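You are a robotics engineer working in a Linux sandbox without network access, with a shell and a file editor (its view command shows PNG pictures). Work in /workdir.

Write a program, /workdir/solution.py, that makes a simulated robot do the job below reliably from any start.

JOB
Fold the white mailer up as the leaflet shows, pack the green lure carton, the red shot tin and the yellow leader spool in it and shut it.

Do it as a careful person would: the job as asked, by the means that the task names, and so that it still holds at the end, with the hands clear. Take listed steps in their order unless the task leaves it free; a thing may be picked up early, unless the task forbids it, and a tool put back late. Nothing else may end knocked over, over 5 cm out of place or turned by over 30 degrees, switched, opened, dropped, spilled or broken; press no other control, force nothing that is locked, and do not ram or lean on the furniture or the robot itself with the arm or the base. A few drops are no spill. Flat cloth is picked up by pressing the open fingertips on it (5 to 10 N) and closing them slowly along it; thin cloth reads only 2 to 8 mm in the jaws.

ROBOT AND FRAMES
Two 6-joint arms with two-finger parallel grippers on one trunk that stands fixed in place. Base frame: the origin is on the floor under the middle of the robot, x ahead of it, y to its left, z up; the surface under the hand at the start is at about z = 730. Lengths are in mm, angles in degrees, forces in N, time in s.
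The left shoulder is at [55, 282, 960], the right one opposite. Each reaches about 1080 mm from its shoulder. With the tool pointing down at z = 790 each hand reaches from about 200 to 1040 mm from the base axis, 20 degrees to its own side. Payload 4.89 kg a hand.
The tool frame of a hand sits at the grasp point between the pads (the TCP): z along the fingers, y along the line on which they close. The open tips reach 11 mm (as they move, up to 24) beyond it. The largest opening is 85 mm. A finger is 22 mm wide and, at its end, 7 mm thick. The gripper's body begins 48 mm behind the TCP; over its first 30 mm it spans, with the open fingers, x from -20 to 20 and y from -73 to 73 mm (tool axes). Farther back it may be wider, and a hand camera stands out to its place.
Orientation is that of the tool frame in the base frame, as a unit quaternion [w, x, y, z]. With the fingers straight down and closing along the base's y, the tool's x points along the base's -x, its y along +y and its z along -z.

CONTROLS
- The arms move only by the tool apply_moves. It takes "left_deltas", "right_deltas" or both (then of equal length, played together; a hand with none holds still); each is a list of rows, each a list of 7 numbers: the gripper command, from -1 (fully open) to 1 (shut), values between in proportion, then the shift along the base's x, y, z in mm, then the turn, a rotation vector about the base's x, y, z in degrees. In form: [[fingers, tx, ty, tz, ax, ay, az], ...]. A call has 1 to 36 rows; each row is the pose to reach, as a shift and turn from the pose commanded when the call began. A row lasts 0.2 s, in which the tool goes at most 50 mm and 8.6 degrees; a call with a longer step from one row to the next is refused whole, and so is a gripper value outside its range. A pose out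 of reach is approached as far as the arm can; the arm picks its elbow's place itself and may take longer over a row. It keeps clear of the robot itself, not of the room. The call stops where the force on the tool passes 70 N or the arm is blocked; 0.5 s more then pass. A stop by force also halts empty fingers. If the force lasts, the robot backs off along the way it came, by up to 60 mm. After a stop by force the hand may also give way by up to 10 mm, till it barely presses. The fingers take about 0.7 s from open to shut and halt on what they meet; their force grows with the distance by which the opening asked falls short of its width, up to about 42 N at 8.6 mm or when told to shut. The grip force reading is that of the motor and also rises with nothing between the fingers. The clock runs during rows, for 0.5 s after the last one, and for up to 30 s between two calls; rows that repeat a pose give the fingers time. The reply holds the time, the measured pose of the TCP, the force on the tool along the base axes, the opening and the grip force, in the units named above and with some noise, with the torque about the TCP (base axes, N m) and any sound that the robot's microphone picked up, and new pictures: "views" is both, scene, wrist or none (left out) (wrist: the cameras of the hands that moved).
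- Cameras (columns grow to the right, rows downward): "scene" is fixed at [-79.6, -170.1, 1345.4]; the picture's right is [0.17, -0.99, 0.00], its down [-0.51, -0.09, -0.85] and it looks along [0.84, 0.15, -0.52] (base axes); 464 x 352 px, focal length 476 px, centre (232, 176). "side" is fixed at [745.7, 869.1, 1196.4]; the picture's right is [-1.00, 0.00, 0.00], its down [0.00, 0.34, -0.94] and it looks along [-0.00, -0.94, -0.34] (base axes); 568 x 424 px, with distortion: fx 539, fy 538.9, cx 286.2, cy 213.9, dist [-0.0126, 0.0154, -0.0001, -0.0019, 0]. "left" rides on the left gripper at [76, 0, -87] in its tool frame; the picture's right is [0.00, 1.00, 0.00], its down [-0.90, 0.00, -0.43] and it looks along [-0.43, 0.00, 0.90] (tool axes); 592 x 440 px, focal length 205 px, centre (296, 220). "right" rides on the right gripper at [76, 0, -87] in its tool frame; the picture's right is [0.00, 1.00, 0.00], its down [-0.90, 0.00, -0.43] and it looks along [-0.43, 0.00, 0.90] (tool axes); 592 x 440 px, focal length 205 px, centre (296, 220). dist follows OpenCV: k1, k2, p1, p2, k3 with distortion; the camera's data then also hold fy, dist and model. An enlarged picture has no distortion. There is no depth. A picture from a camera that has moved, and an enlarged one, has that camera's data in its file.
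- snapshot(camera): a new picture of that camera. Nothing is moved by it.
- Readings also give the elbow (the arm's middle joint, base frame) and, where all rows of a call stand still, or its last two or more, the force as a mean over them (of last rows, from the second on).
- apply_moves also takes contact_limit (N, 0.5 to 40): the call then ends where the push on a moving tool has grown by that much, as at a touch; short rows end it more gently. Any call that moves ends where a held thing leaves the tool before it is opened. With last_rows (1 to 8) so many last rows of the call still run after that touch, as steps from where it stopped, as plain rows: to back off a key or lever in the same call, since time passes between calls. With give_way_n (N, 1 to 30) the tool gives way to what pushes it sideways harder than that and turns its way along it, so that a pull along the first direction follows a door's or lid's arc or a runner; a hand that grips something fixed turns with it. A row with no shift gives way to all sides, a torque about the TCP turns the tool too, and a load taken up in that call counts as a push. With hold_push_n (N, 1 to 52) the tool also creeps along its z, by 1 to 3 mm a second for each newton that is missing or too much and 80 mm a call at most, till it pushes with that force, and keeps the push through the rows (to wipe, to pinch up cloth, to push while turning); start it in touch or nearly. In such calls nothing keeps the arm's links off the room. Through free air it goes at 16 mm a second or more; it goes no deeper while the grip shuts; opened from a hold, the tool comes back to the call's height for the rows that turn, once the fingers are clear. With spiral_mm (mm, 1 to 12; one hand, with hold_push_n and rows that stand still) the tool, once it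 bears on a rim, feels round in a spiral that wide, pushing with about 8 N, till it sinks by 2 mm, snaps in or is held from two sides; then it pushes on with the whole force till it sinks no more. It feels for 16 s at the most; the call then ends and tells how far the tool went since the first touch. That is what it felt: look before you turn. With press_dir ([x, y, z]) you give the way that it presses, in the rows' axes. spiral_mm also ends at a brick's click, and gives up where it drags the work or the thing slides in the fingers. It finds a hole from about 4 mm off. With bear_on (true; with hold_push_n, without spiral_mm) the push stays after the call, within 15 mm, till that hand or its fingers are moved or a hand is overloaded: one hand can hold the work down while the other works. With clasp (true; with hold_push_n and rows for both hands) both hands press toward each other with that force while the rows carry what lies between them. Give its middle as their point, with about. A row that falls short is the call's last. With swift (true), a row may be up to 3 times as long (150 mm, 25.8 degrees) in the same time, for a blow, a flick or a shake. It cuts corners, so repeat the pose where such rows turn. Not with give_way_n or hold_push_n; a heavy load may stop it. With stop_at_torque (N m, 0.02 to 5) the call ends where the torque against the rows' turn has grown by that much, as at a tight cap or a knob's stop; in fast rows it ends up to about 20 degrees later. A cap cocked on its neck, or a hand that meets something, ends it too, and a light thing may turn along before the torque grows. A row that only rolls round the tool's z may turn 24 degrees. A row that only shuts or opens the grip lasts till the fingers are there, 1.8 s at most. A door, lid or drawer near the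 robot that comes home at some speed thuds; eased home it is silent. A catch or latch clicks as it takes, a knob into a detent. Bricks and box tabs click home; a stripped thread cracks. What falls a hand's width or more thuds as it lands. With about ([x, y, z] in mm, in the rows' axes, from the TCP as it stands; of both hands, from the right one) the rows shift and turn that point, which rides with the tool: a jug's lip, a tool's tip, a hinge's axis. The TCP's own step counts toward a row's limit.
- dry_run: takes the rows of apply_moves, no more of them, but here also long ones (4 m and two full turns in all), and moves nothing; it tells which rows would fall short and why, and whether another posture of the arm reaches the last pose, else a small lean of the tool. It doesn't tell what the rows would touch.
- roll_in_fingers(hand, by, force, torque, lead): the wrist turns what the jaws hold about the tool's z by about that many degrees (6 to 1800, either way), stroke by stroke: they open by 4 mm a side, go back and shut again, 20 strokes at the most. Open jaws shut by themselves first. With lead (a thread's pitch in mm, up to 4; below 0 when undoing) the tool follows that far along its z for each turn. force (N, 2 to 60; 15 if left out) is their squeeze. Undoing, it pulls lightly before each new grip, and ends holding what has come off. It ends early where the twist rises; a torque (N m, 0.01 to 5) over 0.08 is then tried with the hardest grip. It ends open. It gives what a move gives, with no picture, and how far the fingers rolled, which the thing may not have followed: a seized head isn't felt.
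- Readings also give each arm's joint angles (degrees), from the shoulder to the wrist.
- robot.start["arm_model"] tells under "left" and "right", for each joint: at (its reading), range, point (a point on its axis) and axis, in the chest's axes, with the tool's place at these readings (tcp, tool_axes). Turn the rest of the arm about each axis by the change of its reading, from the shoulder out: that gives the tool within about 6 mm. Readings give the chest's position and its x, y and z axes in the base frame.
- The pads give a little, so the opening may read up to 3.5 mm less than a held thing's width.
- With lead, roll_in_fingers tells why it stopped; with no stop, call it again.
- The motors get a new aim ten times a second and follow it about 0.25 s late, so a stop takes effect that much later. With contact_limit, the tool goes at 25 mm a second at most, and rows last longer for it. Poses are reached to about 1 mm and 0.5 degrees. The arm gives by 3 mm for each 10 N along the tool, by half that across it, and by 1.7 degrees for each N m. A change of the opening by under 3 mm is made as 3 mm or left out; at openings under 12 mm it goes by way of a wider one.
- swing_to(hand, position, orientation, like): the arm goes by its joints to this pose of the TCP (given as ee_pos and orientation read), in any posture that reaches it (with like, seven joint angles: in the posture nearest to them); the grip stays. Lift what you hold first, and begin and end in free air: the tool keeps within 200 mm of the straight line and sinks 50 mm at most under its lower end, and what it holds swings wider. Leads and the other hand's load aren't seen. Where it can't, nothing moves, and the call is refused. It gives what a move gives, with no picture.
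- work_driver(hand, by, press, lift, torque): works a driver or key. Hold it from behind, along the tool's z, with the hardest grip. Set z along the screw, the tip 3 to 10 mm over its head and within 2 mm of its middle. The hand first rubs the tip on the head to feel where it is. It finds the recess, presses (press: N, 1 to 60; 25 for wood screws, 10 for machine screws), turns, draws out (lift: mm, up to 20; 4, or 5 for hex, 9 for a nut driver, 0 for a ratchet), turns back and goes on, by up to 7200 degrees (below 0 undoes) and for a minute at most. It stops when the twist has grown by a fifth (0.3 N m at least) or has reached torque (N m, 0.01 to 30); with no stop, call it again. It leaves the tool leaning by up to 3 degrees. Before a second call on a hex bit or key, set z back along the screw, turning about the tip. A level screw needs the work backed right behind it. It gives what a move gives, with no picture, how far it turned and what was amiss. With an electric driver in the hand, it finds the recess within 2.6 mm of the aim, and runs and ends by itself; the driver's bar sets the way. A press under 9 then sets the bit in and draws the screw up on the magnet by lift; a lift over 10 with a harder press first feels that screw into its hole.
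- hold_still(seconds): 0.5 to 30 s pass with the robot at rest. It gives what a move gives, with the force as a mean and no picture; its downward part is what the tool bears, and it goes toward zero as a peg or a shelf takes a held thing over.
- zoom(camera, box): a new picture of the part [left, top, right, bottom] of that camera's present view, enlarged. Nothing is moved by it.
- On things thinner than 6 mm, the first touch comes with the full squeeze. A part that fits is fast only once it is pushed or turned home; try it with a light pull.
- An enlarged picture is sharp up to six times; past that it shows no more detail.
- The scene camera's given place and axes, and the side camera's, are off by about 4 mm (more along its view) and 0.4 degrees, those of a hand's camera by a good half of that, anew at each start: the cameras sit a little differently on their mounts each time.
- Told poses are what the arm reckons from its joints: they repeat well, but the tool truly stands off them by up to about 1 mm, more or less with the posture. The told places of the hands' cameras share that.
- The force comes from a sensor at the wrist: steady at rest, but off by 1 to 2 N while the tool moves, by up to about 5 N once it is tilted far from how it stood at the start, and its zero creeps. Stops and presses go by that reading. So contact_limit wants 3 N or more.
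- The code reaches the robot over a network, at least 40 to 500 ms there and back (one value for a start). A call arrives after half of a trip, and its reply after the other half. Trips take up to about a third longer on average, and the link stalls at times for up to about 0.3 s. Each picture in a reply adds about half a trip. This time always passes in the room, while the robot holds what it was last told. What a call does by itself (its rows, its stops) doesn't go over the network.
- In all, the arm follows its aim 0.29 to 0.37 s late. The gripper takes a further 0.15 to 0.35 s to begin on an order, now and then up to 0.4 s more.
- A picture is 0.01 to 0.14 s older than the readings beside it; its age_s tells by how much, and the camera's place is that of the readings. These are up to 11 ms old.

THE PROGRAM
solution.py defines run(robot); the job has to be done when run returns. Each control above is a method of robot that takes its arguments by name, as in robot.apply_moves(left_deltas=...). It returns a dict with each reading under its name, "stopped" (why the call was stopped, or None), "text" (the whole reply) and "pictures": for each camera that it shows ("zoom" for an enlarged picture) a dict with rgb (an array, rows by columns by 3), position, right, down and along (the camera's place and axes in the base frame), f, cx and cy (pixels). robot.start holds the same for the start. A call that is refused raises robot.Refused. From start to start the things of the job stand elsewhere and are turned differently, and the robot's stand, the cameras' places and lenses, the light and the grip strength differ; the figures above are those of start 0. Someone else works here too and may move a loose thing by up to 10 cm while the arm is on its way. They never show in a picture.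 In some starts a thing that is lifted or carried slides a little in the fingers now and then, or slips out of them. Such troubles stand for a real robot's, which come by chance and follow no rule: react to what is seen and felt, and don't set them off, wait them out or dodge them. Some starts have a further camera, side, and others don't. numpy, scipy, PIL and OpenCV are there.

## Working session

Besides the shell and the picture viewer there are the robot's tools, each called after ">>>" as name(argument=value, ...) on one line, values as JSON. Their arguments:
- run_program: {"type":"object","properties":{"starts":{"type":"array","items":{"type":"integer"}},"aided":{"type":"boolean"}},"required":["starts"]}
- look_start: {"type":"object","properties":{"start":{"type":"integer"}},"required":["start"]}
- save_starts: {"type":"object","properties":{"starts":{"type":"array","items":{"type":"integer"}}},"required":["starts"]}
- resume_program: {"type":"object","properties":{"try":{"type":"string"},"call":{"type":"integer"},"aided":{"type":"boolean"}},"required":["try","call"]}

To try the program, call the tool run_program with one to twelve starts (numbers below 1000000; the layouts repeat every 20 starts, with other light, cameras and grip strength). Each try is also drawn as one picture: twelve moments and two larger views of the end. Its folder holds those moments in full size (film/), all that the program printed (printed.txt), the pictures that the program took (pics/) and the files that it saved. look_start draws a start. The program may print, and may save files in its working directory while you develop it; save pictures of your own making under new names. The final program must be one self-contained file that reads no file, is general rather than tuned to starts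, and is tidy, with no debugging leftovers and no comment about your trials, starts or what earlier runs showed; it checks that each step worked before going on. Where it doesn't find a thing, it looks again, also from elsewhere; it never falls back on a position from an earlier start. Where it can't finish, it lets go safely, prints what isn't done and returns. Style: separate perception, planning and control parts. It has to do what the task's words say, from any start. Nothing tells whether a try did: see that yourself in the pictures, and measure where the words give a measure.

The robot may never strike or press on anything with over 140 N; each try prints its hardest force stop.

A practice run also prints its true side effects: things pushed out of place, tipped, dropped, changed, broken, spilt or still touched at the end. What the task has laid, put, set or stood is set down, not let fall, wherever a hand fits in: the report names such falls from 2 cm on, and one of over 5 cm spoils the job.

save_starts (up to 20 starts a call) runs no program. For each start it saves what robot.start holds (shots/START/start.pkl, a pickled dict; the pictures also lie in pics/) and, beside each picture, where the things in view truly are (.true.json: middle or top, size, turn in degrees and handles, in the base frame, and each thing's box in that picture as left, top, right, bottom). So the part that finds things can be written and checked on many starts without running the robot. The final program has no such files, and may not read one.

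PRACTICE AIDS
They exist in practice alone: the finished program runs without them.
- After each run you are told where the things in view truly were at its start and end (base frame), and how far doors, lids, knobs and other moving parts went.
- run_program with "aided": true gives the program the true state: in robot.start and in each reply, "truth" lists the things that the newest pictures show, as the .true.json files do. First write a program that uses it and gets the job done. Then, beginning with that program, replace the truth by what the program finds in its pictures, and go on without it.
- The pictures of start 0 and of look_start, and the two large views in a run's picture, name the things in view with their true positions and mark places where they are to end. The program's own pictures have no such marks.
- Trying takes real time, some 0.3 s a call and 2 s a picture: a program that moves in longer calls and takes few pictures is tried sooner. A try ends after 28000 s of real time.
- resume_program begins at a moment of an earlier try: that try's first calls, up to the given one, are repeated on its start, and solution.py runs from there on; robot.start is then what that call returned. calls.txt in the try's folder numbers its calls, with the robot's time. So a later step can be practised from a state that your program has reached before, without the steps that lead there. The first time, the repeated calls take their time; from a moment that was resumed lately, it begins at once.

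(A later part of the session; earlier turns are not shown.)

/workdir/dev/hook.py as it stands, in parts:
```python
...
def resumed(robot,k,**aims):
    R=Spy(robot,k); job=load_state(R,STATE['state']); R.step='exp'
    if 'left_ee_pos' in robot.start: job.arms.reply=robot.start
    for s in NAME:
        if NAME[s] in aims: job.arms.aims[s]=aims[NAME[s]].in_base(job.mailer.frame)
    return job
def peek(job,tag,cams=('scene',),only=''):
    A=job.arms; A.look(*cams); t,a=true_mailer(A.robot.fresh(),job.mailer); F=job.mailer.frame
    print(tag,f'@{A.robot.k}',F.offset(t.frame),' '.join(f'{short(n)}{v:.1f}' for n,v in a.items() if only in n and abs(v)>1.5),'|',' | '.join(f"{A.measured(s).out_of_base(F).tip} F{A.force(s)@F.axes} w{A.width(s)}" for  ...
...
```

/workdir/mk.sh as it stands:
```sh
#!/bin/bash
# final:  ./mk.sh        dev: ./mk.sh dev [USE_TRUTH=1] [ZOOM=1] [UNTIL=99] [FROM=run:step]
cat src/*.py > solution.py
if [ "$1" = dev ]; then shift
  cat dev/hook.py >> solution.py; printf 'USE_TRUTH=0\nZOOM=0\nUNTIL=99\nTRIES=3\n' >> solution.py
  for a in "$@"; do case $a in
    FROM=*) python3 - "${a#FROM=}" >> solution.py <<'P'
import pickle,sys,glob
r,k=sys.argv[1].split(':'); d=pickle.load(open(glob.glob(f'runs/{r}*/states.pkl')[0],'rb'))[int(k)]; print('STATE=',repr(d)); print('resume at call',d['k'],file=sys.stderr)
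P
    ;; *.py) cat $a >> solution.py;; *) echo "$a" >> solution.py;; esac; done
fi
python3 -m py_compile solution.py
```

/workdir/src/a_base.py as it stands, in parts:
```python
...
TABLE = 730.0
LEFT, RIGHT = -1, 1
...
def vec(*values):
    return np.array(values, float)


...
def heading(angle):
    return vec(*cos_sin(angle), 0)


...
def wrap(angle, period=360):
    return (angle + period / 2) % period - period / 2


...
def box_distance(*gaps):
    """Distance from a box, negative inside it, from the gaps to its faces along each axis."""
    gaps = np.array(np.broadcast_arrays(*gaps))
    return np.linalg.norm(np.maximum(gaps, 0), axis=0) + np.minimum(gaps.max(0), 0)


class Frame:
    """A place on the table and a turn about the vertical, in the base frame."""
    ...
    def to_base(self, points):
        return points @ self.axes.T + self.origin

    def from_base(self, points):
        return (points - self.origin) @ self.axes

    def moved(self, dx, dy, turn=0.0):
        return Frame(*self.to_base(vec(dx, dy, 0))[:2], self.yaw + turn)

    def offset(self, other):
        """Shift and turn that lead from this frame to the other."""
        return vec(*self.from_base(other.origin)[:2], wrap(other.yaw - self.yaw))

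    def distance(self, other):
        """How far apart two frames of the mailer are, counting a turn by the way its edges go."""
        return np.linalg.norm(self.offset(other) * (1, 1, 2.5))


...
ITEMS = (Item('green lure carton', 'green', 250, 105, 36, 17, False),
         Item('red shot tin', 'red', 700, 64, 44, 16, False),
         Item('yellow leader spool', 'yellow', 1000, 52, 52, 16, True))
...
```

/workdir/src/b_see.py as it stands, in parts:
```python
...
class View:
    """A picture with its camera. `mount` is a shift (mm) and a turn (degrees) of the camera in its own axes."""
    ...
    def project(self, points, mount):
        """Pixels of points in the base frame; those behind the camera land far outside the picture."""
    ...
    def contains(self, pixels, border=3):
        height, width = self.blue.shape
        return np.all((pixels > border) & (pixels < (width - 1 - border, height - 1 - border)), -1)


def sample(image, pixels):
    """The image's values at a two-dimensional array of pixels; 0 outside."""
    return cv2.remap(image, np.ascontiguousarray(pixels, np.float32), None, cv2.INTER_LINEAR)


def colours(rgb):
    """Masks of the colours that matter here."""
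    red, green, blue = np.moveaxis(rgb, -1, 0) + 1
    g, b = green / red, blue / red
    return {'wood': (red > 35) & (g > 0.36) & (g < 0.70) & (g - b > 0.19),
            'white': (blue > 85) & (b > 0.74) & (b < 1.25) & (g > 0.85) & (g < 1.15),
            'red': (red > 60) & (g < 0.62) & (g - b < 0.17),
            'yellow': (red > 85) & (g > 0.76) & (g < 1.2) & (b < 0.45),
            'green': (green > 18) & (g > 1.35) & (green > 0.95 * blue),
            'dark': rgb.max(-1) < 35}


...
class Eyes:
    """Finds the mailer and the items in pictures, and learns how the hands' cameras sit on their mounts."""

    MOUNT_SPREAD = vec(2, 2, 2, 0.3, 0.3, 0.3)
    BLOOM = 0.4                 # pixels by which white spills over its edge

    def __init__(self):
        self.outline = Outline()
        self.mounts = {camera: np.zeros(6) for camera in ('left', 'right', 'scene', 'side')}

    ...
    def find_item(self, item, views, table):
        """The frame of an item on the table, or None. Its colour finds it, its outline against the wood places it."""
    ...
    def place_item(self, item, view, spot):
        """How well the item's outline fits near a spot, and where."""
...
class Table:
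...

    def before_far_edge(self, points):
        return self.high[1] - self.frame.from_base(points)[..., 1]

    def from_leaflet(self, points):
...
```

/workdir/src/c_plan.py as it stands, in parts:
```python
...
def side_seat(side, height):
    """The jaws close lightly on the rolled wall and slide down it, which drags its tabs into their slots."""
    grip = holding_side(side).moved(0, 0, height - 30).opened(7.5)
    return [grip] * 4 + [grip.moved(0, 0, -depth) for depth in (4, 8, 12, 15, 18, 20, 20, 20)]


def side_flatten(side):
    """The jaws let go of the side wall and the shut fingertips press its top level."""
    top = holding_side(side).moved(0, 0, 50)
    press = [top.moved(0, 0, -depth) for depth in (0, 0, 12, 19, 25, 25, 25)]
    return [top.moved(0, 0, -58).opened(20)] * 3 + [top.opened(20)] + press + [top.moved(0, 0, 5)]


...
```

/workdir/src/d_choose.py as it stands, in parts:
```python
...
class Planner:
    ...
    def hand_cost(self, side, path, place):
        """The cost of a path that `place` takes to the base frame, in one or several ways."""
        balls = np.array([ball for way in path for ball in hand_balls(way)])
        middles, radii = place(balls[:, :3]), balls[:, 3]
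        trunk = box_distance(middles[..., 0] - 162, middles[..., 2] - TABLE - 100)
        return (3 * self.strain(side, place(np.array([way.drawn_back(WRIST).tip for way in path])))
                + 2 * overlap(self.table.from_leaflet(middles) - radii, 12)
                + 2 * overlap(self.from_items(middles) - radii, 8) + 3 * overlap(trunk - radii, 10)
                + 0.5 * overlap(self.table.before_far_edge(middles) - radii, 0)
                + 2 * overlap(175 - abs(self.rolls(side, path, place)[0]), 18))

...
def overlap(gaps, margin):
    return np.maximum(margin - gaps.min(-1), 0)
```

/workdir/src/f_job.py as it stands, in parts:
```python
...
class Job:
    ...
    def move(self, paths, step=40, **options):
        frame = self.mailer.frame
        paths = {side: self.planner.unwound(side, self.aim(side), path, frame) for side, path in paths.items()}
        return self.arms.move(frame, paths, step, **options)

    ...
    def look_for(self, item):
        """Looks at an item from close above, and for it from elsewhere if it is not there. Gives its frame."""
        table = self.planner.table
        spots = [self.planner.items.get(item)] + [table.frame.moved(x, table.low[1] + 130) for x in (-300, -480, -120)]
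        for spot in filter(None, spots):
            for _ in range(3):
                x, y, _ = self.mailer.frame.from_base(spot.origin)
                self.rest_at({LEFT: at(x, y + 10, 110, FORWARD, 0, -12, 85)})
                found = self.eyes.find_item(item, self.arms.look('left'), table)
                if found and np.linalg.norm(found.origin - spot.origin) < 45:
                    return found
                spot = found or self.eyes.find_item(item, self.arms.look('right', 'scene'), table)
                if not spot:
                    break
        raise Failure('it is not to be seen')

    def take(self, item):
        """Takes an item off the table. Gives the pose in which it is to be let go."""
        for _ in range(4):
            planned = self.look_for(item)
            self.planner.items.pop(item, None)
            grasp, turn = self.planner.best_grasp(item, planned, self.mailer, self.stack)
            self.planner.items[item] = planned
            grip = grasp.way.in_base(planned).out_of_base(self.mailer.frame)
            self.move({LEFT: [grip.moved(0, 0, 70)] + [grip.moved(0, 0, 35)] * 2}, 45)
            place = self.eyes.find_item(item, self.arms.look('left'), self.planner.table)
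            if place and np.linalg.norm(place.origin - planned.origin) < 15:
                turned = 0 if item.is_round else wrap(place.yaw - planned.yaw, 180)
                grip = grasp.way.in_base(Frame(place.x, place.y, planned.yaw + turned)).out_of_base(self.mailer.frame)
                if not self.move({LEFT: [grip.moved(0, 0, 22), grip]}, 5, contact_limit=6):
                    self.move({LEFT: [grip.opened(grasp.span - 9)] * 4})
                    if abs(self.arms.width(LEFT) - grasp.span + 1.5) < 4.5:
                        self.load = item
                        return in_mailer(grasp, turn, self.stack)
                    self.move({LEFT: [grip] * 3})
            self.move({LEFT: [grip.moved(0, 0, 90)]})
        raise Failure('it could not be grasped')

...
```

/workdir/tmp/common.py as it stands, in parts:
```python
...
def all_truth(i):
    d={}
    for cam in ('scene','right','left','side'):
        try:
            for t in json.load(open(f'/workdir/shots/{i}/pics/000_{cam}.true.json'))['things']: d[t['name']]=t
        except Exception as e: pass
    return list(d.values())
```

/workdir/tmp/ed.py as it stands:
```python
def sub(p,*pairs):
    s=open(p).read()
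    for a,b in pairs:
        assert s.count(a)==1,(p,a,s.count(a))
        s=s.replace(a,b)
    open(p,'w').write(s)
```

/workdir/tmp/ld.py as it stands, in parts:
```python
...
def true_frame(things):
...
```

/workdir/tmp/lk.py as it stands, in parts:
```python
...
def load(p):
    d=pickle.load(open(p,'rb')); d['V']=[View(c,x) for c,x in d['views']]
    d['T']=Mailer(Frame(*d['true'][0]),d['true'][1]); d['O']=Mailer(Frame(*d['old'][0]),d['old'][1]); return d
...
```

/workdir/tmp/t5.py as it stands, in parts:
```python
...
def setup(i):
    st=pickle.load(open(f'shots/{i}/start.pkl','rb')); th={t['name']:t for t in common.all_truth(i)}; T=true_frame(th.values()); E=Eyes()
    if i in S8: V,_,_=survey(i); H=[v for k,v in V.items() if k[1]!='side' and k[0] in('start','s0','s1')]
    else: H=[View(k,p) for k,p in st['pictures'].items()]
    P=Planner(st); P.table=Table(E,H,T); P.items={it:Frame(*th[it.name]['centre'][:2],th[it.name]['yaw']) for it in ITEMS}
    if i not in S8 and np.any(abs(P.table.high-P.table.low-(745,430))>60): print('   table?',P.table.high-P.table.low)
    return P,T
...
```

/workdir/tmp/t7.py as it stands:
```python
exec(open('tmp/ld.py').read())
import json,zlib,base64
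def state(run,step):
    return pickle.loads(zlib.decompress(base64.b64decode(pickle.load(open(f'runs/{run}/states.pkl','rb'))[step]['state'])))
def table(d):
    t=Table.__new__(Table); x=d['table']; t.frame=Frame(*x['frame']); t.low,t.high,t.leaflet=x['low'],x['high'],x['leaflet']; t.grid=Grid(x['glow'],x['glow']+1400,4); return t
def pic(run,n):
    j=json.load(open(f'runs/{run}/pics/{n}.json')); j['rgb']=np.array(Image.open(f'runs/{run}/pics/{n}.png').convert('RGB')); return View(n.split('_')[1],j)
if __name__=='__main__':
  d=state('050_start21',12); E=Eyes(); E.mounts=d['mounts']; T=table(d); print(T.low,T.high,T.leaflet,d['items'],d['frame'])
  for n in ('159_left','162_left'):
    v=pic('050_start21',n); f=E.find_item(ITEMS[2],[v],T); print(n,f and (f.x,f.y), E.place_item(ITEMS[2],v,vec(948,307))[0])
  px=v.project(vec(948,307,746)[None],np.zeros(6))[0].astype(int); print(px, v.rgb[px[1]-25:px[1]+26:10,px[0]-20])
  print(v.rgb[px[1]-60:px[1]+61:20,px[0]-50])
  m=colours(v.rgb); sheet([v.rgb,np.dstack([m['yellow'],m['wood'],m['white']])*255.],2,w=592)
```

>>> save_starts(starts=[120,121,122,123,124,125,126,127,128,129,130,131,132,133,134,135,136,137,138,139])

```text
shots/120: start.pkl, pics/000_scene.true.json, pics/000_right.true.json, pics/000_left.true.json, pics/000_side.true.json
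shots/121: start.pkl, pics/000_scene.true.json, pics/000_right.true.json, pics/000_left.true.json, pics/000_side.true.json
shots/122: start.pkl, pics/000_scene.true.json, pics/000_right.true.json, pics/000_left.true.json, pics/000_side.true.json
shots/123: start.pkl, pics/000_scene.true.json, pics/000_right.true.json, pics/000_left.true.json, pics/000_side.true.json
shots/124: start.pkl, pics/000_scene.true.json, pics/000_right.true.json, pics/000_left.true.json, pics/000_side.true.json
shots/125: start.pkl, pics/000_scene.true.json, pics/000_right.true.json, pics/000_left.true.json, pics/000_side.true.json
shots/126: start.pkl, pics/000_scene.true.json, pics/000_right.true.json, pics/000_left.true.json, pics/000_side.true.json
shots/127: start.pkl, pics/000_scene.true.json, pics/000_right.true.json, pics/000_left.true.json, pics/000_side.true.json
shots/128: start.pkl, pics/000_scene.true.json, pics/000_right.true.json, pics/000_left.true.json, pics/000_side.true.json
shots/129: start.pkl, pics/000_scene.true.json, pics/000_right.true.json, pics/000_left.true.json, pics/000_side.true.json
shots/130: start.pkl, pics/000_scene.true.json, pics/000_right.true.json, pics/000_left.true.json, pics/000_side.true.json
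shots/131: start.pkl, pics/000_scene.true.json, pics/000_right.true.json, pics/000_left.true.json, pics/000_side.true.json
shots/132: start.pkl, pics/000_scene.true.json, pics/000_right.true.json, pics/000_left.true.json, pics/000_side.true.json
shots/133: start.pkl, pics/000_scene.true.json, pics/000_right.true.json, pics/000_left.true.json, pics/000_side.true.json
shots/134: start.pkl, pics/000_scene.true.json, pics/000_right.true.json, pics/000_left.true.json, pics/000_side.true.json
shots/135: start.pkl, pics/000_scene.true.json, pics/000_right.true.json, pics/000_left.true.json, pics/000_side.true.json
shots/136: start.pkl, pics/000_scene.true.json, pics/000_right.true.json, pics/000_left.true.json, pics/000_side.true.json
shots/137: start.pkl, pics/000_scene.true.json, pics/000_right.true.json, pics/000_left.true.json, pics/000_side.true.json
shots/138: start.pkl, pics/000_scene.true.json, pics/000_right.true.json, pics/000_left.true.json, pics/000_side.true.json
shots/139: start.pkl, pics/000_scene.true.json, pics/000_right.true.json, pics/000_left.true.json, pics/000_side.true.json
```

```bash
cd /workdir; cat > tmp/t8.py <<'E'
exec(open('tmp/t7.py').read().split("if __name__")[0])
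import os
def start_views(i):
    s=pickle.load(open(f'shots/{i}/start.pkl','rb')); th={t['name']:t for t in common.all_truth(i)}
    return {k:View(k,p) for k,p in s['pictures'].items()},th
def patch(v,pts):
    px=v.project(pts,np.zeros(6))
    if not v.contains(px).all(): return None
    c=sample(v.rgb,px[None])[0]
    if np.percentile(c.max(1),15)<30: return None
    return np.median(c,0)
def stats(v,th):
    out={}
    g=np.array([(x,y,0) for x in np.linspace(-1,1,9) for y in np.linspace(-1,1,9)])
    for it in ITEMS:
        t=th.get(it.name)
        if not t: continue
        f=Frame(*t['centre'][:2],t['yaw'])
        if it.colour!='green': out[it.colour]=patch(v,f.to_base(g*(it.length*.3,it.width*.3,0)+Z*it.height))
        if it.colour=='red': out['wood']=patch(v,f.to_base(np.array([heading(a)*48 for a in range(0,360,10)])))
    return out
if __name__=='__main__':
  rows=[]
  for i in sorted(map(int,os.listdir('shots'))):
    V,th=start_views(i); F=true_frame(th.values())
    for c in ('left','scene'):
        v=V[c]; s=stats(v,th); g=np.array([(x,y,3) for x in np.linspace(-80,80,9) for y in np.linspace(-40,40,9)])
        w=patch(v,F.to_base(g))
        if w is None: w=patch(v,F.to_base(g*(.3,1,1)-150*X))
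        rows.append((i,c,w,s))
  pickle.dump(rows,open('tmp/col.pkl','wb'))
  np.set_printoptions(precision=2)
  for c in ('left','scene'):
    for k in ('white','wood','yellow','red'):
        A=[(r[2] if k=='white' else r[3].get(k),r[2]) for r in rows if r[1]==c]; A=[(a,w) for a,w in A if a is not None and w is not None]
        a=np.array([x[0] for x in A]); w=np.array([x[1] for x in A]); b=a/w
        q=lambda x: np.percentile(x,[0,10,50,90,100])
        print(c,k,len(a),'R',q(a[:,0]).round(),'g',q(a[:,1]/a[:,0]),'b',q(a[:,2]/a[:,0]),'| balanced g',q(b[:,1]/b[:,0]),'R',q(b[:,0]))
E
python3 tmp/t8.py
```

```text
left white 58 R [174. 206. 229. 252. 255.] g [0.93 0.95 0.98 1.   1.01] b [0.85 0.88 0.93 0.98 1.  ] | balanced g [1. 1. 1. 1. 1.] R [1. 1. 1. 1. 1.]
left wood 52 R [ 86. 105. 130. 158. 170.] g [0.37 0.51 0.56 0.6  0.63] b [0.09 0.14 0.19 0.23 0.28] | balanced g [0.39 0.52 0.57 0.6  0.62] R [0.43 0.49 0.57 0.65 0.7 ]
left yellow 53 R [188. 219. 238. 254. 255.] g [0.79 0.82 0.86 0.93 0.99] b [0.01 0.02 0.04 0.19 0.32] | balanced g [0.82 0.84 0.87 0.94 0.99] R [0.94 1.   1.04 1.08 1.13]
left red 55 R [ 62. 160. 196. 225. 244.] g [0.15 0.2  0.27 0.39 0.63] b [0.08 0.12 0.19 0.32 0.48] | balanced g [0.15 0.21 0.28 0.4  0.64] R [0.31 0.79 0.87 0.93 0.96]
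scene white 60 R [201. 215. 235. 252. 255.] g [0.89 0.94 0.99 1.01 1.07] b [0.79 0.87 0.93 0.98 1.07] | balanced g [1. 1. 1. 1. 1.] R [1. 1. 1. 1. 1.]
scene wood 59 R [ 75.  93. 129. 156. 180.] g [0.31 0.47 0.56 0.63 0.69] b [0.08 0.1  0.17 0.25 0.28] | balanced g [0.32 0.5  0.57 0.63 0.7 ] R [0.35 0.41 0.54 0.64 0.71]
scene yellow 60 R [193. 220. 244. 253. 255.] g [0.77 0.8  0.86 0.92 0.99] b [0.02 0.03 0.06 0.23 0.29] | balanced g [0.78 0.83 0.88 0.93 0.99] R [0.87 0.99 1.03 1.07 1.12]
scene red 60 R [137. 171. 202. 224. 251.] g [0.18 0.19 0.28 0.42 0.52] b [0.09 0.12 0.19 0.37 0.44] | balanced g [0.18 0.2  0.29 0.43 0.52] R [0.63 0.77 0.86 0.92 0.98]
```

```bash
cd /workdir; python3 - <<'E'
exec(open('tmp/ed.py').read())
sub('src/b_see.py',
("(g < 0.70) & (g - b > 0.19),","(g < 0.72) & (g - b > 0.19) & (g - b < 0.54),"),
("(b > 0.74) & (b < 1.25) & (g > 0.85) & (g < 1.15)","(b > 0.72) & (b < 1.25) & (g > 0.84) & (g < 1.15)"),
("(red > 85) & (g > 0.76) & (g < 1.2) & (b < 0.45)","(red > 70) & (g < 1.2) & (g - b > 0.56)"))
E
cat > tmp/t9.py <<'E'
exec(open('tmp/t8.py').read().rsplit("if __name__",1)[0])
E=Eyes()
def near(v,t): 
    f=vec(*t['centre'][:2],746); px=v.project(f[None],np.zeros(6))[0]
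    return v.position[2]<1020 and abs(px[0]-296)<60 and 120<px[1]<270
for run in sorted(glob.glob('runs/049*')+glob.glob('runs/050*')+glob.glob('runs/05[1-9]*')+glob.glob('runs/06*')):
    run=run[5:]; S=pickle.load(open(f'runs/{run}/states.pkl','rb'))
    if 10 not in S: continue
    th={}
    for p in sorted(glob.glob(f'runs/{run}/look*.pkl')):
        if int(p[-7:-4])<=S[10]['k']: th|=pickle.load(open(p,'rb'))['things']
    d=state(run,10); E.mounts=d['mounts']; T=table(d); out=[]
    names=sorted(os.path.basename(p)[:-4] for p in glob.glob(f'runs/{run}/pics/*_left.png'))
    for it in ITEMS:
        t=th.get(it.name)
        if not t: continue
        vs=[(n,v) for n in names if int(n[:3])>S[10]['k'] for v in [pic(run,n)] if near(v,t)][:2]
        for n,v in vs:
            s,f=E.place_item(it,v,vec(*t['centre'][:2])); g=E.find_item(it,[v],T)
            out.append(f"{it.colour[0]}{s:.2f}"+(f"/{np.hypot(g.x-t['centre'][0],g.y-t['centre'][1]):.1f}"+('' if it.is_round else f"/{wrap(g.yaw-t['yaw'],180):.0f}") if g else '/NONE'))
    print(run,*out)
E
python3 tmp/t9.py
```

```text
049_start0 g0.85/1.1/-2 g0.85/1.1/1 r0.78/0.3/7 r0.74/1.2/7 y0.90/1.6 y0.94/1.2
049_start15 g0.85/3.3/1 g0.83/2.9/1 r0.78/2.3/-7 r0.64/1.6/-7 y0.94/0.6 y0.93/2.4
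049_start18 g0.82/3.2/-1 g0.82/0.7/2
049_start3 g0.86/0.6/-2 g0.85/1.0/-2 r0.86/2.1/2 r0.84/0.3/2 y0.93/1.0 y0.94/1.4
050_start21 g0.90/2.8/0 g0.89/1.4/0 r0.84/2.2/4 r0.82/0.4/4 y0.88/0.3 y0.90/0.4
050_start22 g0.84/3.1/1 g0.82/3.0/1 r0.84/2.6/3 r0.82/2.2/3 y0.91/1.5 y0.88/1.6
050_start25 g0.90/1.6/0 g0.88/0.1/0 r0.85/1.8/-3 r0.85/1.4/-3 y0.83/1.2 y0.89/1.1
050_start27 g0.82/1.3/-1 g0.80/0.2/-1 r0.86/1.6/1 r0.82/1.9/1 y0.95/1.0 y0.90/1.7
050_start28 g0.83/2.4/-2 g0.79/0.8/1 r0.82/1.9/0 r0.80/0.6/0 y0.90/0.1 y0.93/1.6
050_start29 g0.87/2.4/0 g0.82/2.3/3 r0.82/1.5/-1 r0.79/1.6/-1 y0.81/0.3 y0.92/0.2
050_start30 g0.81/2.2/-3 g0.80/2.2/-3 r0.83/2.2/0 r0.82/1.4/0 y0.93/0.5 y0.94/1.2
050_start38 g0.86/2.4/-1 g0.77/0.4/-1 r0.85/0.1/0 r0.82/4.2/0 y0.90/2.6 y0.93/0.7
```

```bash
cd /workdir; cat > tmp/t10.py <<'E'
exec(open('tmp/t8.py').read().rsplit("if __name__",1)[0])
for run in sorted(glob.glob('runs/049*')+glob.glob('runs/050*')):
    run=run[5:]; d=state(run,1); T=table(d)
    print(run,T.low.round(),T.high.round(),T.leaflet and np.round(T.leaflet),[T.frame.from_base(Frame(*f).origin)[:2].round() for f in d['items'].values()], round(T.frame.yaw))
E
python3 tmp/t10.py; python3 -c "
from PIL import Image
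a=[Image.open(f'shots/{n}.png').convert('RGB').resize((568,424)) for n in ('101/pics/000_side','101/pics/000_scene')]
o=Image.new('RGB',(1136,424)); o.paste(a[0],(0,0)); o.paste(a[1],(568,0)); o.save('tmp/o.jpg',quality=88)"
```

```text
049_start0 [-596. -100.] [235. 359.] [-595. -171.  171.] [array([-309.,   93.]), array([-358.,  -10.]), array([-461.,   65.])] 225
049_start15 [-588. -139.] [239. 330.] [-588. -166.  113.] [array([-317.,  -14.]), array([-467.,   66.]), array([-437.,  -76.])] 224
049_start18 [-572. -112.] [260. 352.] [-568. -148.  160.] [array([-339.,  -44.]), array([-383.,   68.]), array([-419.,  -47.])] 270
049_start3 [-560.  -96.] [266. 359.] [-520. -136.  178.] [array([-284.,   78.]), array([-434.,   66.]), array([-337.,  -42.])] 225
050_start21 [-611. -136.] [218. 331.] [-597. -190.  139.] [array([-303.,  -14.]), array([-405.,  -46.]), array([-544.,  -30.])] 225
050_start22 [-600. -122.] [229. 345.] [-470. -175.  175.] [array([-363.,  -22.]), array([-288.,   69.])] 225
050_start25 [-546.  -93.] [274. 359.] [-546. -122.  173.] [array([-271.,   66.]), array([-345.,  113.]), array([-409.,   27.])] 225
050_start27 [-611. -188.] [214. 281.] [-514. -194.  115.] [array([-327.,  -57.]), array([-485.,  -76.]), array([-227., -134.])] 224
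050_start28 [-619. -170.] [212. 300.] [-608. -195.  102.] [array([-511.,  -22.]), array([-362.,    4.]), array([-316.,  -84.])] 225
050_start29 [-612.  -99.] [218. 360.] [-612. -184.  178.] [array([-387.,    2.]), array([-535.,   -8.]), array([-341.,  111.])] 226
050_start30 [-583. -170.] [243. 297.] [-583. -161.   99.] [array([-230.,  -90.]), array([-426.,   16.]), array([-420.,  -85.])] 225
050_start38 [-572. -111.] [256. 353.] [-570. -150.  158.] [array([-333.,  -43.]), array([-386.,   64.]), array([-416.,  -53.])] 269
```

View /workdir/tmp/o.jpg

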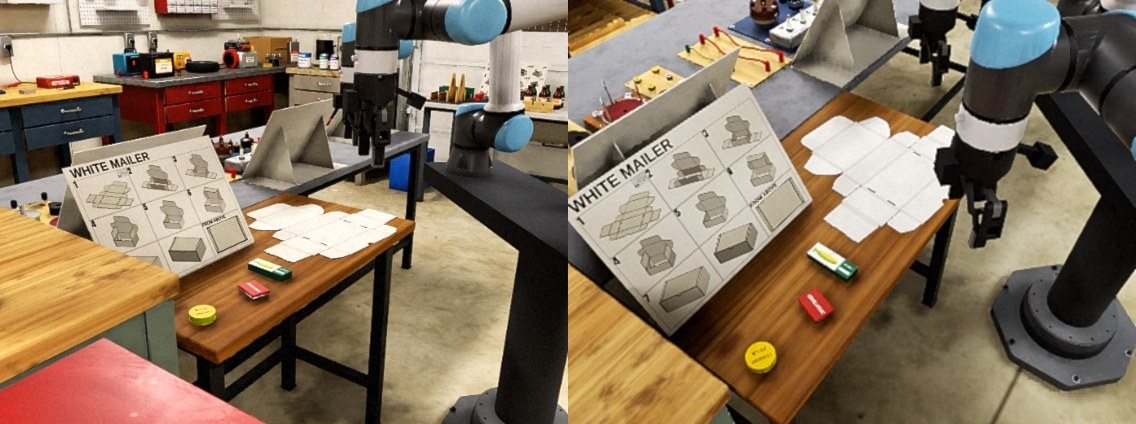

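```bash
cd /workdir; python3 - <<'E'
exec(open('tmp/ed.py').read())
sub('src/b_see.py',
('''    def before_far_edge(self, points):
        return self.high[1] - self.frame.from_base(points)[..., 1]
''','''    def from_neighbours(self, points):
        """How far points lie before the table's far edge and its left end, beyond which other furniture stands."""
        x, y, _ = np.moveaxis(self.frame.from_base(points), -1, 0)
        return self.high[1] - y, x - self.low[0]
'''))
sub('src/d_choose.py',
('''        trunk = box_distance(middles[..., 0] - 162, middles[..., 2] - TABLE - 100)
''','''        trunk = box_distance(middles[..., 0] - 162, middles[..., 2] - TABLE - 100)
        behind, beside = self.table.from_neighbours(middles)
'''),
("+ 0.5 * overlap(self.table.before_far_edge(middles) - radii, 0)","+ 0.5 * overlap(behind - radii, 0) + 2 * overlap(np.maximum(beside, middles[..., 2] - TABLE - 220) - radii, 0)"))
sub('src/f_job.py',
('''                x, y, _ = self.mailer.frame.from_base(spot.origin)
''','''                inward = max(75 - table.from_neighbours(spot.origin)[1], 0) * table.frame.axes[:, 0]
                x, y, _ = self.mailer.frame.from_base(spot.origin + inward)
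'''),
("if found and np.linalg.norm(found.origin - spot.origin) < 45:","if found and found.gap(spot) < 45:"),
('''        for _ in range(4):
            planned = self.look_for(item)
''','''        planned = None
        for _ in range(4):
            planned, before = self.look_for(item), planned
'''),
('''            if place and np.linalg.norm(place.origin - planned.origin) < 15:
''','''            if not place and before and before.gap(planned) < 5:
                place = planned
            if place and place.gap(planned) < 15:
'''))
sub('src/a_base.py',
('''    def distance(self, other):
''','''    def gap(self, other):
        return np.linalg.norm(self.origin - other.origin)

    def distance(self, other):
'''))
E
cat > tmp/t11.py <<'E'
exec(open('tmp/t8.py').read().rsplit("if __name__",1)[0])
for run in sorted(glob.glob('runs/04[4-9]*')+glob.glob('runs/05*')+glob.glob('runs/06*')):
    if not os.path.exists(run+'/states.pkl'): continue
    S=pickle.load(open(f'{run}/states.pkl','rb')); n=int(run.split('start')[1]); last={t['name']:t for t in common.all_truth(n%20)}; out=[]
    for p in sorted(glob.glob(f'{run}/look*.pkl')):
        k=int(p[-7:-4]); th=pickle.load(open(p,'rb'))['things']
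        for j,it in enumerate(ITEMS):
            if it.name in th and k<=S.get(10+j,{'k':999})['k']:
                a,b=last[it.name],th[it.name]; d=np.hypot(a['centre'][0]-b['centre'][0],a['centre'][1]-b['centre'][1]); last[it.name]=b
                if d>2: out.append(f'{it.colour}@{k}:{d:.0f}/{b["yaw"]-a["yaw"]:.0f}')
    if 1 in S: 
        f=Frame(*state(run[5:],1)['frame']); out.append(f'blank {true_frame(common.all_truth(n%20)).offset(f).round()}')
    print(run,*out)
E
python3 tmp/t11.py
```

```text
runs/044_start0 blank [-0.  0.  0.]
runs/044_start12 red@61:9/-11 blank [0. 0. 0.]
runs/044_start4 blank [ 1.  0. -0.]
runs/044_start6 blank [ 1.  0. -0.]
runs/047_start0 blank [-0.  0.  0.]
runs/047_start11 blank [ 1. -0. -0.]
runs/047_start18 blank [ 1. -0.  0.]
runs/047_start6 blank [ 1.  1. -0.]
runs/049_start0 blank [-0.  0.  0.]
runs/049_start15 blank [ 0. -0. -0.]
runs/049_start18 blank [ 1. -0.  0.]
runs/049_start3 blank [-1. -1. -0.]
runs/050_start21 blank [0. 2. 0.]
runs/050_start22 blank [-0. -0. -0.]
runs/050_start25 blank [-0. -1. -0.]
runs/050_start27 blank [-1.  1.  0.]
runs/050_start28 blank [-0. -1. -0.]
runs/050_start29 blank [-1.  1.  0.]
runs/050_start30 blank [-1.  1.  0.]
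runs/050_start38 blank [ 1.  0. -1.]
```

```bash
cd /workdir; for r in runs/049* runs/050*; do echo $r $(grep -E '^0@' $r/printed.txt | cut -c1-150); done
```

```text
runs/049_start0 0@0 1@6 2@17 3@26 4@39 5@48 6@55 7@64 8@73 9@80 10@91 11@108 12@125 13@142 14@156 15@165 16@168
runs/049_start15 0@0 1@6 2@17 3@26 4@41 5@47 6@54 7@63 8@69 9@77 10@85 11@102 12@119 13@136 14@150 15@159 16@162
runs/049_start18 0@0 1@6 2@40 3@49 4@65 5@74 6@81 7@90 8@99 9@106 10@117
runs/049_start3 0@0 1@6 2@17 3@26 4@38 5@47 6@54 7@63 8@69 9@76 10@87 11@104 12@121 13@138 14@152 15@161 16@164
runs/050_start21 0@0 1@6 2@17 3@26 4@42 5@48 6@58 7@67 8@73 9@80 10@91 11@108 12@125
runs/050_start22 0@0 1@6 2@17 3@26 4@41 5@50 6@57 7@66 8@75 9@83 10@94 11@113 12@130 13@147 14@161 15@170 16@173
runs/050_start25 0@0 1@6 2@17 3@26 4@42 5@48 6@55 7@64 8@73 9@82 10@93 11@110 12@142 13@159 14@173 15@182 16@185
runs/050_start27 0@0 1@6 2@17 3@26 4@41 5@50 6@58 7@67 8@76 9@83 10@94 11@111 12@128 13@145 14@159 15@168 16@171
runs/050_start28 0@0 1@6 2@17 3@26 4@42 5@51 6@59 7@68 8@74 9@82 10@93 11@110 12@127 13@144 14@158 15@167 16@170
runs/050_start29 0@0 1@6 2@17 3@26 4@41 5@50 6@58 7@67 8@73 9@81 10@92 11@109 12@126 13@143 14@157 15@166 16@169
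runs/050_start30 0@0 1@6 2@17 3@26 4@41 5@50 6@57 7@66 8@75 9@82 10@93 11@110 12@127 13@144 14@158 15@167 16@170
runs/050_start38 0@0 1@6 2@40 3@49 4@65 5@74 6@83 7@92 8@101 9@109 10@120 11@137 12@154 13@171 14@185 15@194 16@197
```

```bash
cd /workdir; for r in runs/050*2[2578] runs/050*30; do echo $r; sed -n '/--- 13/,$p' $r/moves.txt | grep -E 'look|---' | cut -d'|' -f1,2 | cut -c1-140 | tr '\n' ' ' | sed 's/  */ /g; s/--- /\n/g' | grep look; done
```

```text
runs/050_start22
13 folding the left wing look150 reckon[-0.1 -0.9 0. ] | vision[-0.2 -0.5 -0.2] LW1(1) li-35(nan) RW-0(1) a0.80 look153 reckon[-0. -0.7 -0.4] | vision[-1.1 -1.1 -0.5] li-34(-38) a0.74 look161 reckon[0. 0. 0.] | vision[-1.7 -2.4 -0.8] LW96(94) li2(1) a0.83 
14 folding the right wing look170 reckon[-0.6 -2.6 -0.5] | vision[-0.3 -0.3 -0.3] li11(11) RW94(94) a0.81 
16 shutting the lid look176 reckon[-0.3 0.6 0.1] | vision[-0.2 -3.7 0. ] li4(6) tu55(nan) a0.73 look184 reckon[-0.2 1.8 0.1] | vision[ 0.2 -1. 0.2] li92(nan) tu90(nan) a0.90 
runs/050_start25
13 folding the left wing look162 reckon[-1.9 -0.7 -0.1] | vision[-0.4 -1.1 -0.1] LW3(1) li-37(nan) RW1(1) a0.78 look165 reckon[-0.2 -0.9 -0.1] | vision[-0.3 -1.3 -0.2] li-39(-39) a0.72 look173 reckon[0. 0. 0.] | vision[-2.2 -0.5 -0.6] LW95(94) li3(3) a0.79 
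14 folding the right wing look182 reckon[ 0.8 -2.3 -0.4] | vision[-0.5 0.1 -0.5] li10(11) RW94(94) a0.79 
16 shutting the lid look188 reckon[0.7 1. 0.2] | vision[ 0.8 -3.2 -0.3] li5(6) tu55(nan) a0.78 look196 reckon[ 0.9 1.2 -0. ] | vision[ 0.4 -1.1 -0.1] li91(nan) tu90(nan) a0.89 
runs/050_start27
13 folding the left wing look148 reckon[0.2 0.8 0.1] | vision[-0.5 0.9 -0.1] LW-1(1) li-37(nan) RW1(1) a0.80 look151 reckon[-0.3 0.7 -0.2] | vision[-1.3 0.1 -0.2] li-35(-38) a0.75 look159 reckon[0. 0. 0.] | vision[-1.9 -5.2 -0.6] LW97(94) li0(-0) a0.79 
14 folding the right wing look168 reckon[0. 0. 0.] | vision[ 1.8 1.8 -0. ] li10(11) RW97(94) a0.83 
16 shutting the lid look174 reckon[-0.6 0.9 -0.1] | vision[-1.7 -1.1 -0.1] li5(6) tu54(nan) a0.90 look182 reckon[-0.7 2.2 -0.2] | vision[-0.4 0.7 0.1] li92(nan) tu90(nan) a0.87 
runs/050_start28
13 folding the left wing look147 reckon[-0.3 -0.3 -0.3] | vision[-0.4 -0.9 -0.2] LW2(1) li-37(nan) RW-0(1) a0.80 look150 reckon[-0.4 -1. -0.4] | vision[ 0.2 -1.9 -0.9] li-41(-39) a0.73 look158 reckon[0. 0. 0.] | vision[-3.4 -1.5 -1.3] LW94(94) li2(2) a0.81 
14 folding the right wing look167 reckon[ 2.6 -3.2 -0.7] | vision[-1.3 0.3 -0.5] li11(11) RW93(94) a0.81 
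16 shutting the lid look173 reckon[ 2.6 -0.2 0.1] | vision[ 1.1 -3. -0.1] li5(6) tu55(nan) a0.75 look181 reckon[2.9 0. 0.2] | vision[-0.5 -1.7 -0.1] li92(nan) tu90(nan) a0.85 
runs/050_start30
13 folding the left wing look147 reckon[0. 0.9 0.3] | vision[-0.8 1.5 0. ] LW1(1) li-36(nan) RW1(1) a0.82 look150 reckon[-0.7 1.4 -0. ] | vision[-1. 1. -0.2] li-37(-38) a0.77 look158 reckon[0. 0. 0.] | vision[-2.1 -2.1 -0.7] LW96(94) li0(-1) a0.84 
14 folding the right wing look167 reckon[-0.9 -5.1 -0.6] | vision[ 0.8 0.6 -0.1] li12(12) RW96(94) a0.83 
16 shutting the lid look173 reckon[-1.1 -0.9 0.4] | vision[-1.1 -1.7 0.1] li5(6) tu54(nan) a0.84 look181 reckon[-1.2 0.5 0.3] | vision[0.1 1.3 0.6] li92(nan) tu90(nan) a0.85 
```

```bash
cd /workdir; for r in runs/050*27 runs/050*28 runs/049*t0; do echo $r; sed -n '/--- 5/,/--- 6/p' $r/moves.txt | tail -7 | sed 's/l \[.*| r/r/' | cut -c1-150;  sed -n '/--- 8/,/--- 9/p' $r/moves.txt | tail -8 | cut -d'|' -f1| cut -c1-150; grep look $r/moves.txt | sed 's/.*|| //' | grep -o '[LR]\(OW\|WT\|IW\)[0-9]*' | tr '\n' ' ' | cut -c1-400; echo; done
```

```text
runs/050_start27
   !54 stopped in row 26 (right hand): the held thing left the tool; the commanded pose is now the measured one
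55 t141.3 r*[86.9  0.4 28.4] e[0.1 0.4 1.2] F[-0.6 -0.3  3.3] w29.7
56 t144.9 r*[89.8  0.2 29.9] e[0.2 0.2 1.8] F[3.2 0.  6.5] w15.1
   !57 click, click
57 t148.7 r*[90.9 -0.1 11.9] e[ 0.9 -0.1  2.9] F[ 3.6 -0.9 11.3] w9.2
58 t153.7 r*[90.  -0.2 84.5] e[ 0.  -0.2 -0.5] F[-0.4 -0.1  0.3] w0.0
--- 6 changing hands
78 t206.8 l*[-171.2  -47.9   56.1] e[-0.7 -0.8  0.8] F[-0.5 -2.1 -0.4] w0.0 
79 t210.9 l*[-50.9  -0.   82.2] e[-0.5 -0.   1.4] F[-1.   0.4  1.7] w0.0 
80 t217.3 l*[-85.9  -0.2  28.7] e[ 0.8 -0.2  1.5] F[1.7 1.4 1.2] w30.0 
81 t220.1 l*[-88.9   0.1  30.4] e[0.7 0.1 2.3] F[3.  1.7 4.2] w13.5 
   !82 click, click
82 t223.7 l*[-88.4   1.1  14.3] e[1.6 1.1 5.3] F[3.8 0.7 7.9] w9.7 
83 t228.7 l*[-90.1  -0.3  85.8] e[-0.1 -0.3  0.8] F[-0.4  0.9 -0.6] w0.0 
--- 9 setting the tray ready

runs/050_start28
   !55 stopped in row 26 (right hand): the held thing left the tool; the commanded pose is now the measured one
56 t120.1 r*[86.5  0.5 27.6] e[-0.3  0.5  0.3] F[-1.5 -0.4  2.1] w30.0
57 t123.1 r*[89.6  0.2 29.4] e[-0.   0.2  1.3] F[1.6 0.2 5.9] w14.4
   !58 click, click
58 t126.3 r*[90.4 -0.2 11.7] e[ 0.4 -0.2  2.7] F[1.4 0.4 8.9] w9.6
59 t130.9 r*[90.4 -0.  84.8] e[ 0.4 -0.  -0.2] F[-0.2 -0.1  0.5] w0.0
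--- 6 changing hands
77 t176.2 l*[-50.9  -0.8  82.7] e[-0.4 -0.8  1.9] F[ 0.1 -1.4  2.6] w0.0 
   !78 stopped in row 26 (left hand): the held thing left the tool; the commanded pose is now the measured one
79 t182.9 l*[-86.5   0.   27.8] e[0.2 0.  0.5] F[ 1.8 -0.1  2.1] w29.5 
80 t185.3 l*[-89.3  -0.4  29.5] e[ 0.3 -0.4  1.4] F[0.3 0.2 3.5] w15.6 
   !81 click, click
81 t188.5 l*[-90.4   0.7  12.5] e[-0.4  0.7  3.5] F[-1.7  0.1  8.2] w9.1 
82 t193.1 l*[-89.9  -0.1  85.1] e[ 0.1 -0.1  0.1] F[ 0.2 -0.1  0.6] w0.0 
--- 9 setting the tray ready

runs/049_start0
51 t103.1 l*[-27.9 -57.4  30.4] e[-0.2 -0.2  0.4] F[ 0.7 -0.9  2.9] w2.7 | r*[50.3 -0.6 82.1] e[-0.2 -0.6  1.3] F[ 0.6 -0.4  1.7] w0.0
52 t109.0 r*[86.1  0.  28.3] e[-0.7  0.   1. ] F[-0.9  0.5  1.9] w30.0
53 t111.2 r*[89.3  0.1 30. ] e[-0.3  0.1  1.9] F[2.3 0.9 4.4] w15.1
   !54 click, click
54 t114.3 r*[90.3  0.2 13.7] e[0.3 0.2 4.7] F[ 4.1  0.3 10.1] w9.2
55 t118.8 r*[90.2 -0.6 85.4] e[ 0.2 -0.6  0.4] F[-0.2  0.2 -0.2] w0.0
--- 6 changing hands
75 t160.7 l*[-171.3  -47.9   56. ] e[-0.7 -0.7  0.7] F[-3.9 -1.9 -1.4] w0.0 
76 t164.2 l*[-51.   -0.3  82. ] e[-0.5 -0.3  1.2] F[-1.  -1.2  1.7] w0.0 
77 t170.1 l*[-86.2   0.6  28.3] e[0.6 0.6 1.1] F[2.7 0.  1.9] w29.2 
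78 t172.4 l*[-89.2   0.3  30.5] e[0.4 0.3 2.4] F[1.8 0.2 3.7] w13.2 
   !79 click, click
79 t175.5 l*[-89.3   0.6  13.3] e[0.7 0.6 4.3] F[3.3 0.7 7.5] w9.2 
80 t179.9 l*[-90.    0.   85.4] e[0.  0.  0.4] F[ 0.2  0.1 -0.7] w0.0 
--- 9 setting the tray ready
```

```bash
cd /workdir; python3 - <<'E'
import pickle,glob
for run in sorted(glob.glob('runs/049*')+glob.glob('runs/050*')):
    out=[]
    for s in ('right','left'):
        seq=[]
        for p in sorted(glob.glob(run+'/look*.pkl')):
            a=pickle.load(open(p,'rb'))['seen']
            v=tuple(round(a.get(f'{s} {k}',-1)) for k in ('outer','top','inner'))
            if v[0]>50 and min(v)>0 and (not seq or v!=seq[-1]): seq.append(v)
        out.append(seq[:1]+seq[-1:])
    print(run[5:],*out)
d=pickle.load(open('runs/050_start27/look094.pkl','rb'))['things']
for n,t in d.items():
    if 'left' in n: print(t)
E
grep -n "left wall top\|left inner" runs/050_start27/printed.txt | head
```

```text
049_start0 [(90, 92, 87), (90, 91, 88)] [(90, 85, 94), (90, 85, 94)]
049_start15 [(90, 93, 87), (90, 91, 88)] [(90, 88, 92), (90, 88, 92)]
049_start18 [(90, 90, 89), (90, 90, 89)] [(90, 90, 89), (90, 90, 89)]
049_start3 [(90, 90, 89), (90, 90, 90)] [(90, 89, 91), (90, 89, 91)]
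050_start21 [(90, 91, 88), (90, 90, 89)] [(90, 84, 95), (90, 84, 95)]
050_start22 [(90, 92, 88), (90, 90, 89)] [(90, 88, 92), (90, 87, 92)]
050_start25 [(90, 90, 89), (90, 89, 90)] [(90, 87, 92), (90, 87, 92)]
050_start27 [(90, 93, 87), (90, 92, 88)] [(90, 82, 98), (90, 82, 97)]
050_start28 [(90, 92, 88), (90, 90, 89)] [(90, 90, 89), (90, 90, 89)]
050_start29 [(90, 90, 89), (90, 90, 90)] [(90, 89, 90), (90, 89, 90)]
050_start30 [(90, 91, 88), (90, 90, 90)] [(90, 87, 92), (90, 87, 92)]
050_start38 [(90, 90, 89), (90, 89, 90)] [(90, 91, 88), (90, 91, 88)]
{'name': 'white mailer left back ear', 'centre': [627.0, -129.0, 762.0], 'handles': [[615.0, -113.0, 758.0]], 'moves': 'turns', 'axis': [0.01, -0.01, 1.0], 'pivot': [642.0, -149.0, 764.0], 'now': 89.5, 'shut_open': [90.0, 0.0]}
{'name': 'white mailer left outer wall', 'centre': [610.0, -102.0, 763.0], 'moves': 'turns', 'axis': [0.62, -0.79, 0.0], 'pivot': [610.0, -102.0, 731.0], 'now': 89.6, 'shut_open': [90.0, 0.0]}
{'name': 'white mailer left wall top', 'centre': [608.0, -104.0, 795.0], 'moves': 'turns', 'axis': [0.62, -0.79, 0.0], 'pivot': [610.0, -102.0, 795.0], 'now': 81.7, 'shut_open': [90.0, 0.0]}
{'name': 'white mailer left inner wall', 'centre': [605.0, -106.0, 765.0], 'handles': [[604.0, -106.0, 741.0]], 'moves': 'turns', 'axis': [0.62, -0.79, 0.0], 'pivot': [605.0, -106.0, 796.0], 'now': 97.6, 'shut_open': [90.0, 0.0]}
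{'name': 'white mailer left front ear', 'centre': [588.0, -79.0, 762.0], 'handles': [[600.0, -94.0, 758.0]], 'moves': 'turns', 'axis': [0.0, -0.01, -1.0], 'pivot': [572.0, -59.0, 764.0], 'now': 89.5, 'shut_open': [90.0, 0.0]}
{'name': 'white mailer left lid wing', 'centre': [676.0, -167.0, 837.0], 'handles': [[698.0, -158.0, 847.0]], 'moves': 'turns', 'axis': [0.39, -0.5, 0.77], 'pivot': [657.0, -181.0, 836.0], 'now': 1.2, 'shut_open': [90.0, 0.0]}
```

```bash
cd /workdir; cat > dev/x51.py <<'E'
def run(robot):
    job=resumed(robot,82,left=side_seat(LEFT,29)[-1]); only='left'
    peek(job,'start',('scene','right'),only)
    p=side_flatten(LEFT)
    job.move({LEFT:p[:3]},25); peek(job,'open',('scene','right'),only)
    job.move({LEFT:p[3:6]},25); peek(job,'up',('scene','right'),only)
    job.move({LEFT:p[6:-1]},25); peek(job,'pressed',('scene','right'),only)
    job.move({LEFT:p[-1:]},25); peek(job,'off',('scene','right'),only)
    top=p[-1].moved(0,0,-5)
    for dx,dy,depth in ((0,0,31),(4,0,31),(4,30,29),(4,-30,29)):
        job.move({LEFT:[top.moved(dx,dy,-d) for d in (0,12,19,depth,depth,depth,depth)]},25); peek(job,f'pressed {dx} {dy} {depth}',('scene','right'),only)
        job.move({LEFT:[top.moved(dx,dy,0)]*2},25); peek(job,'off',('scene','right'),only)
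E
./mk.sh dev FROM=050_start27:8 dev/x51.py
```

```text
resume at call 76
```

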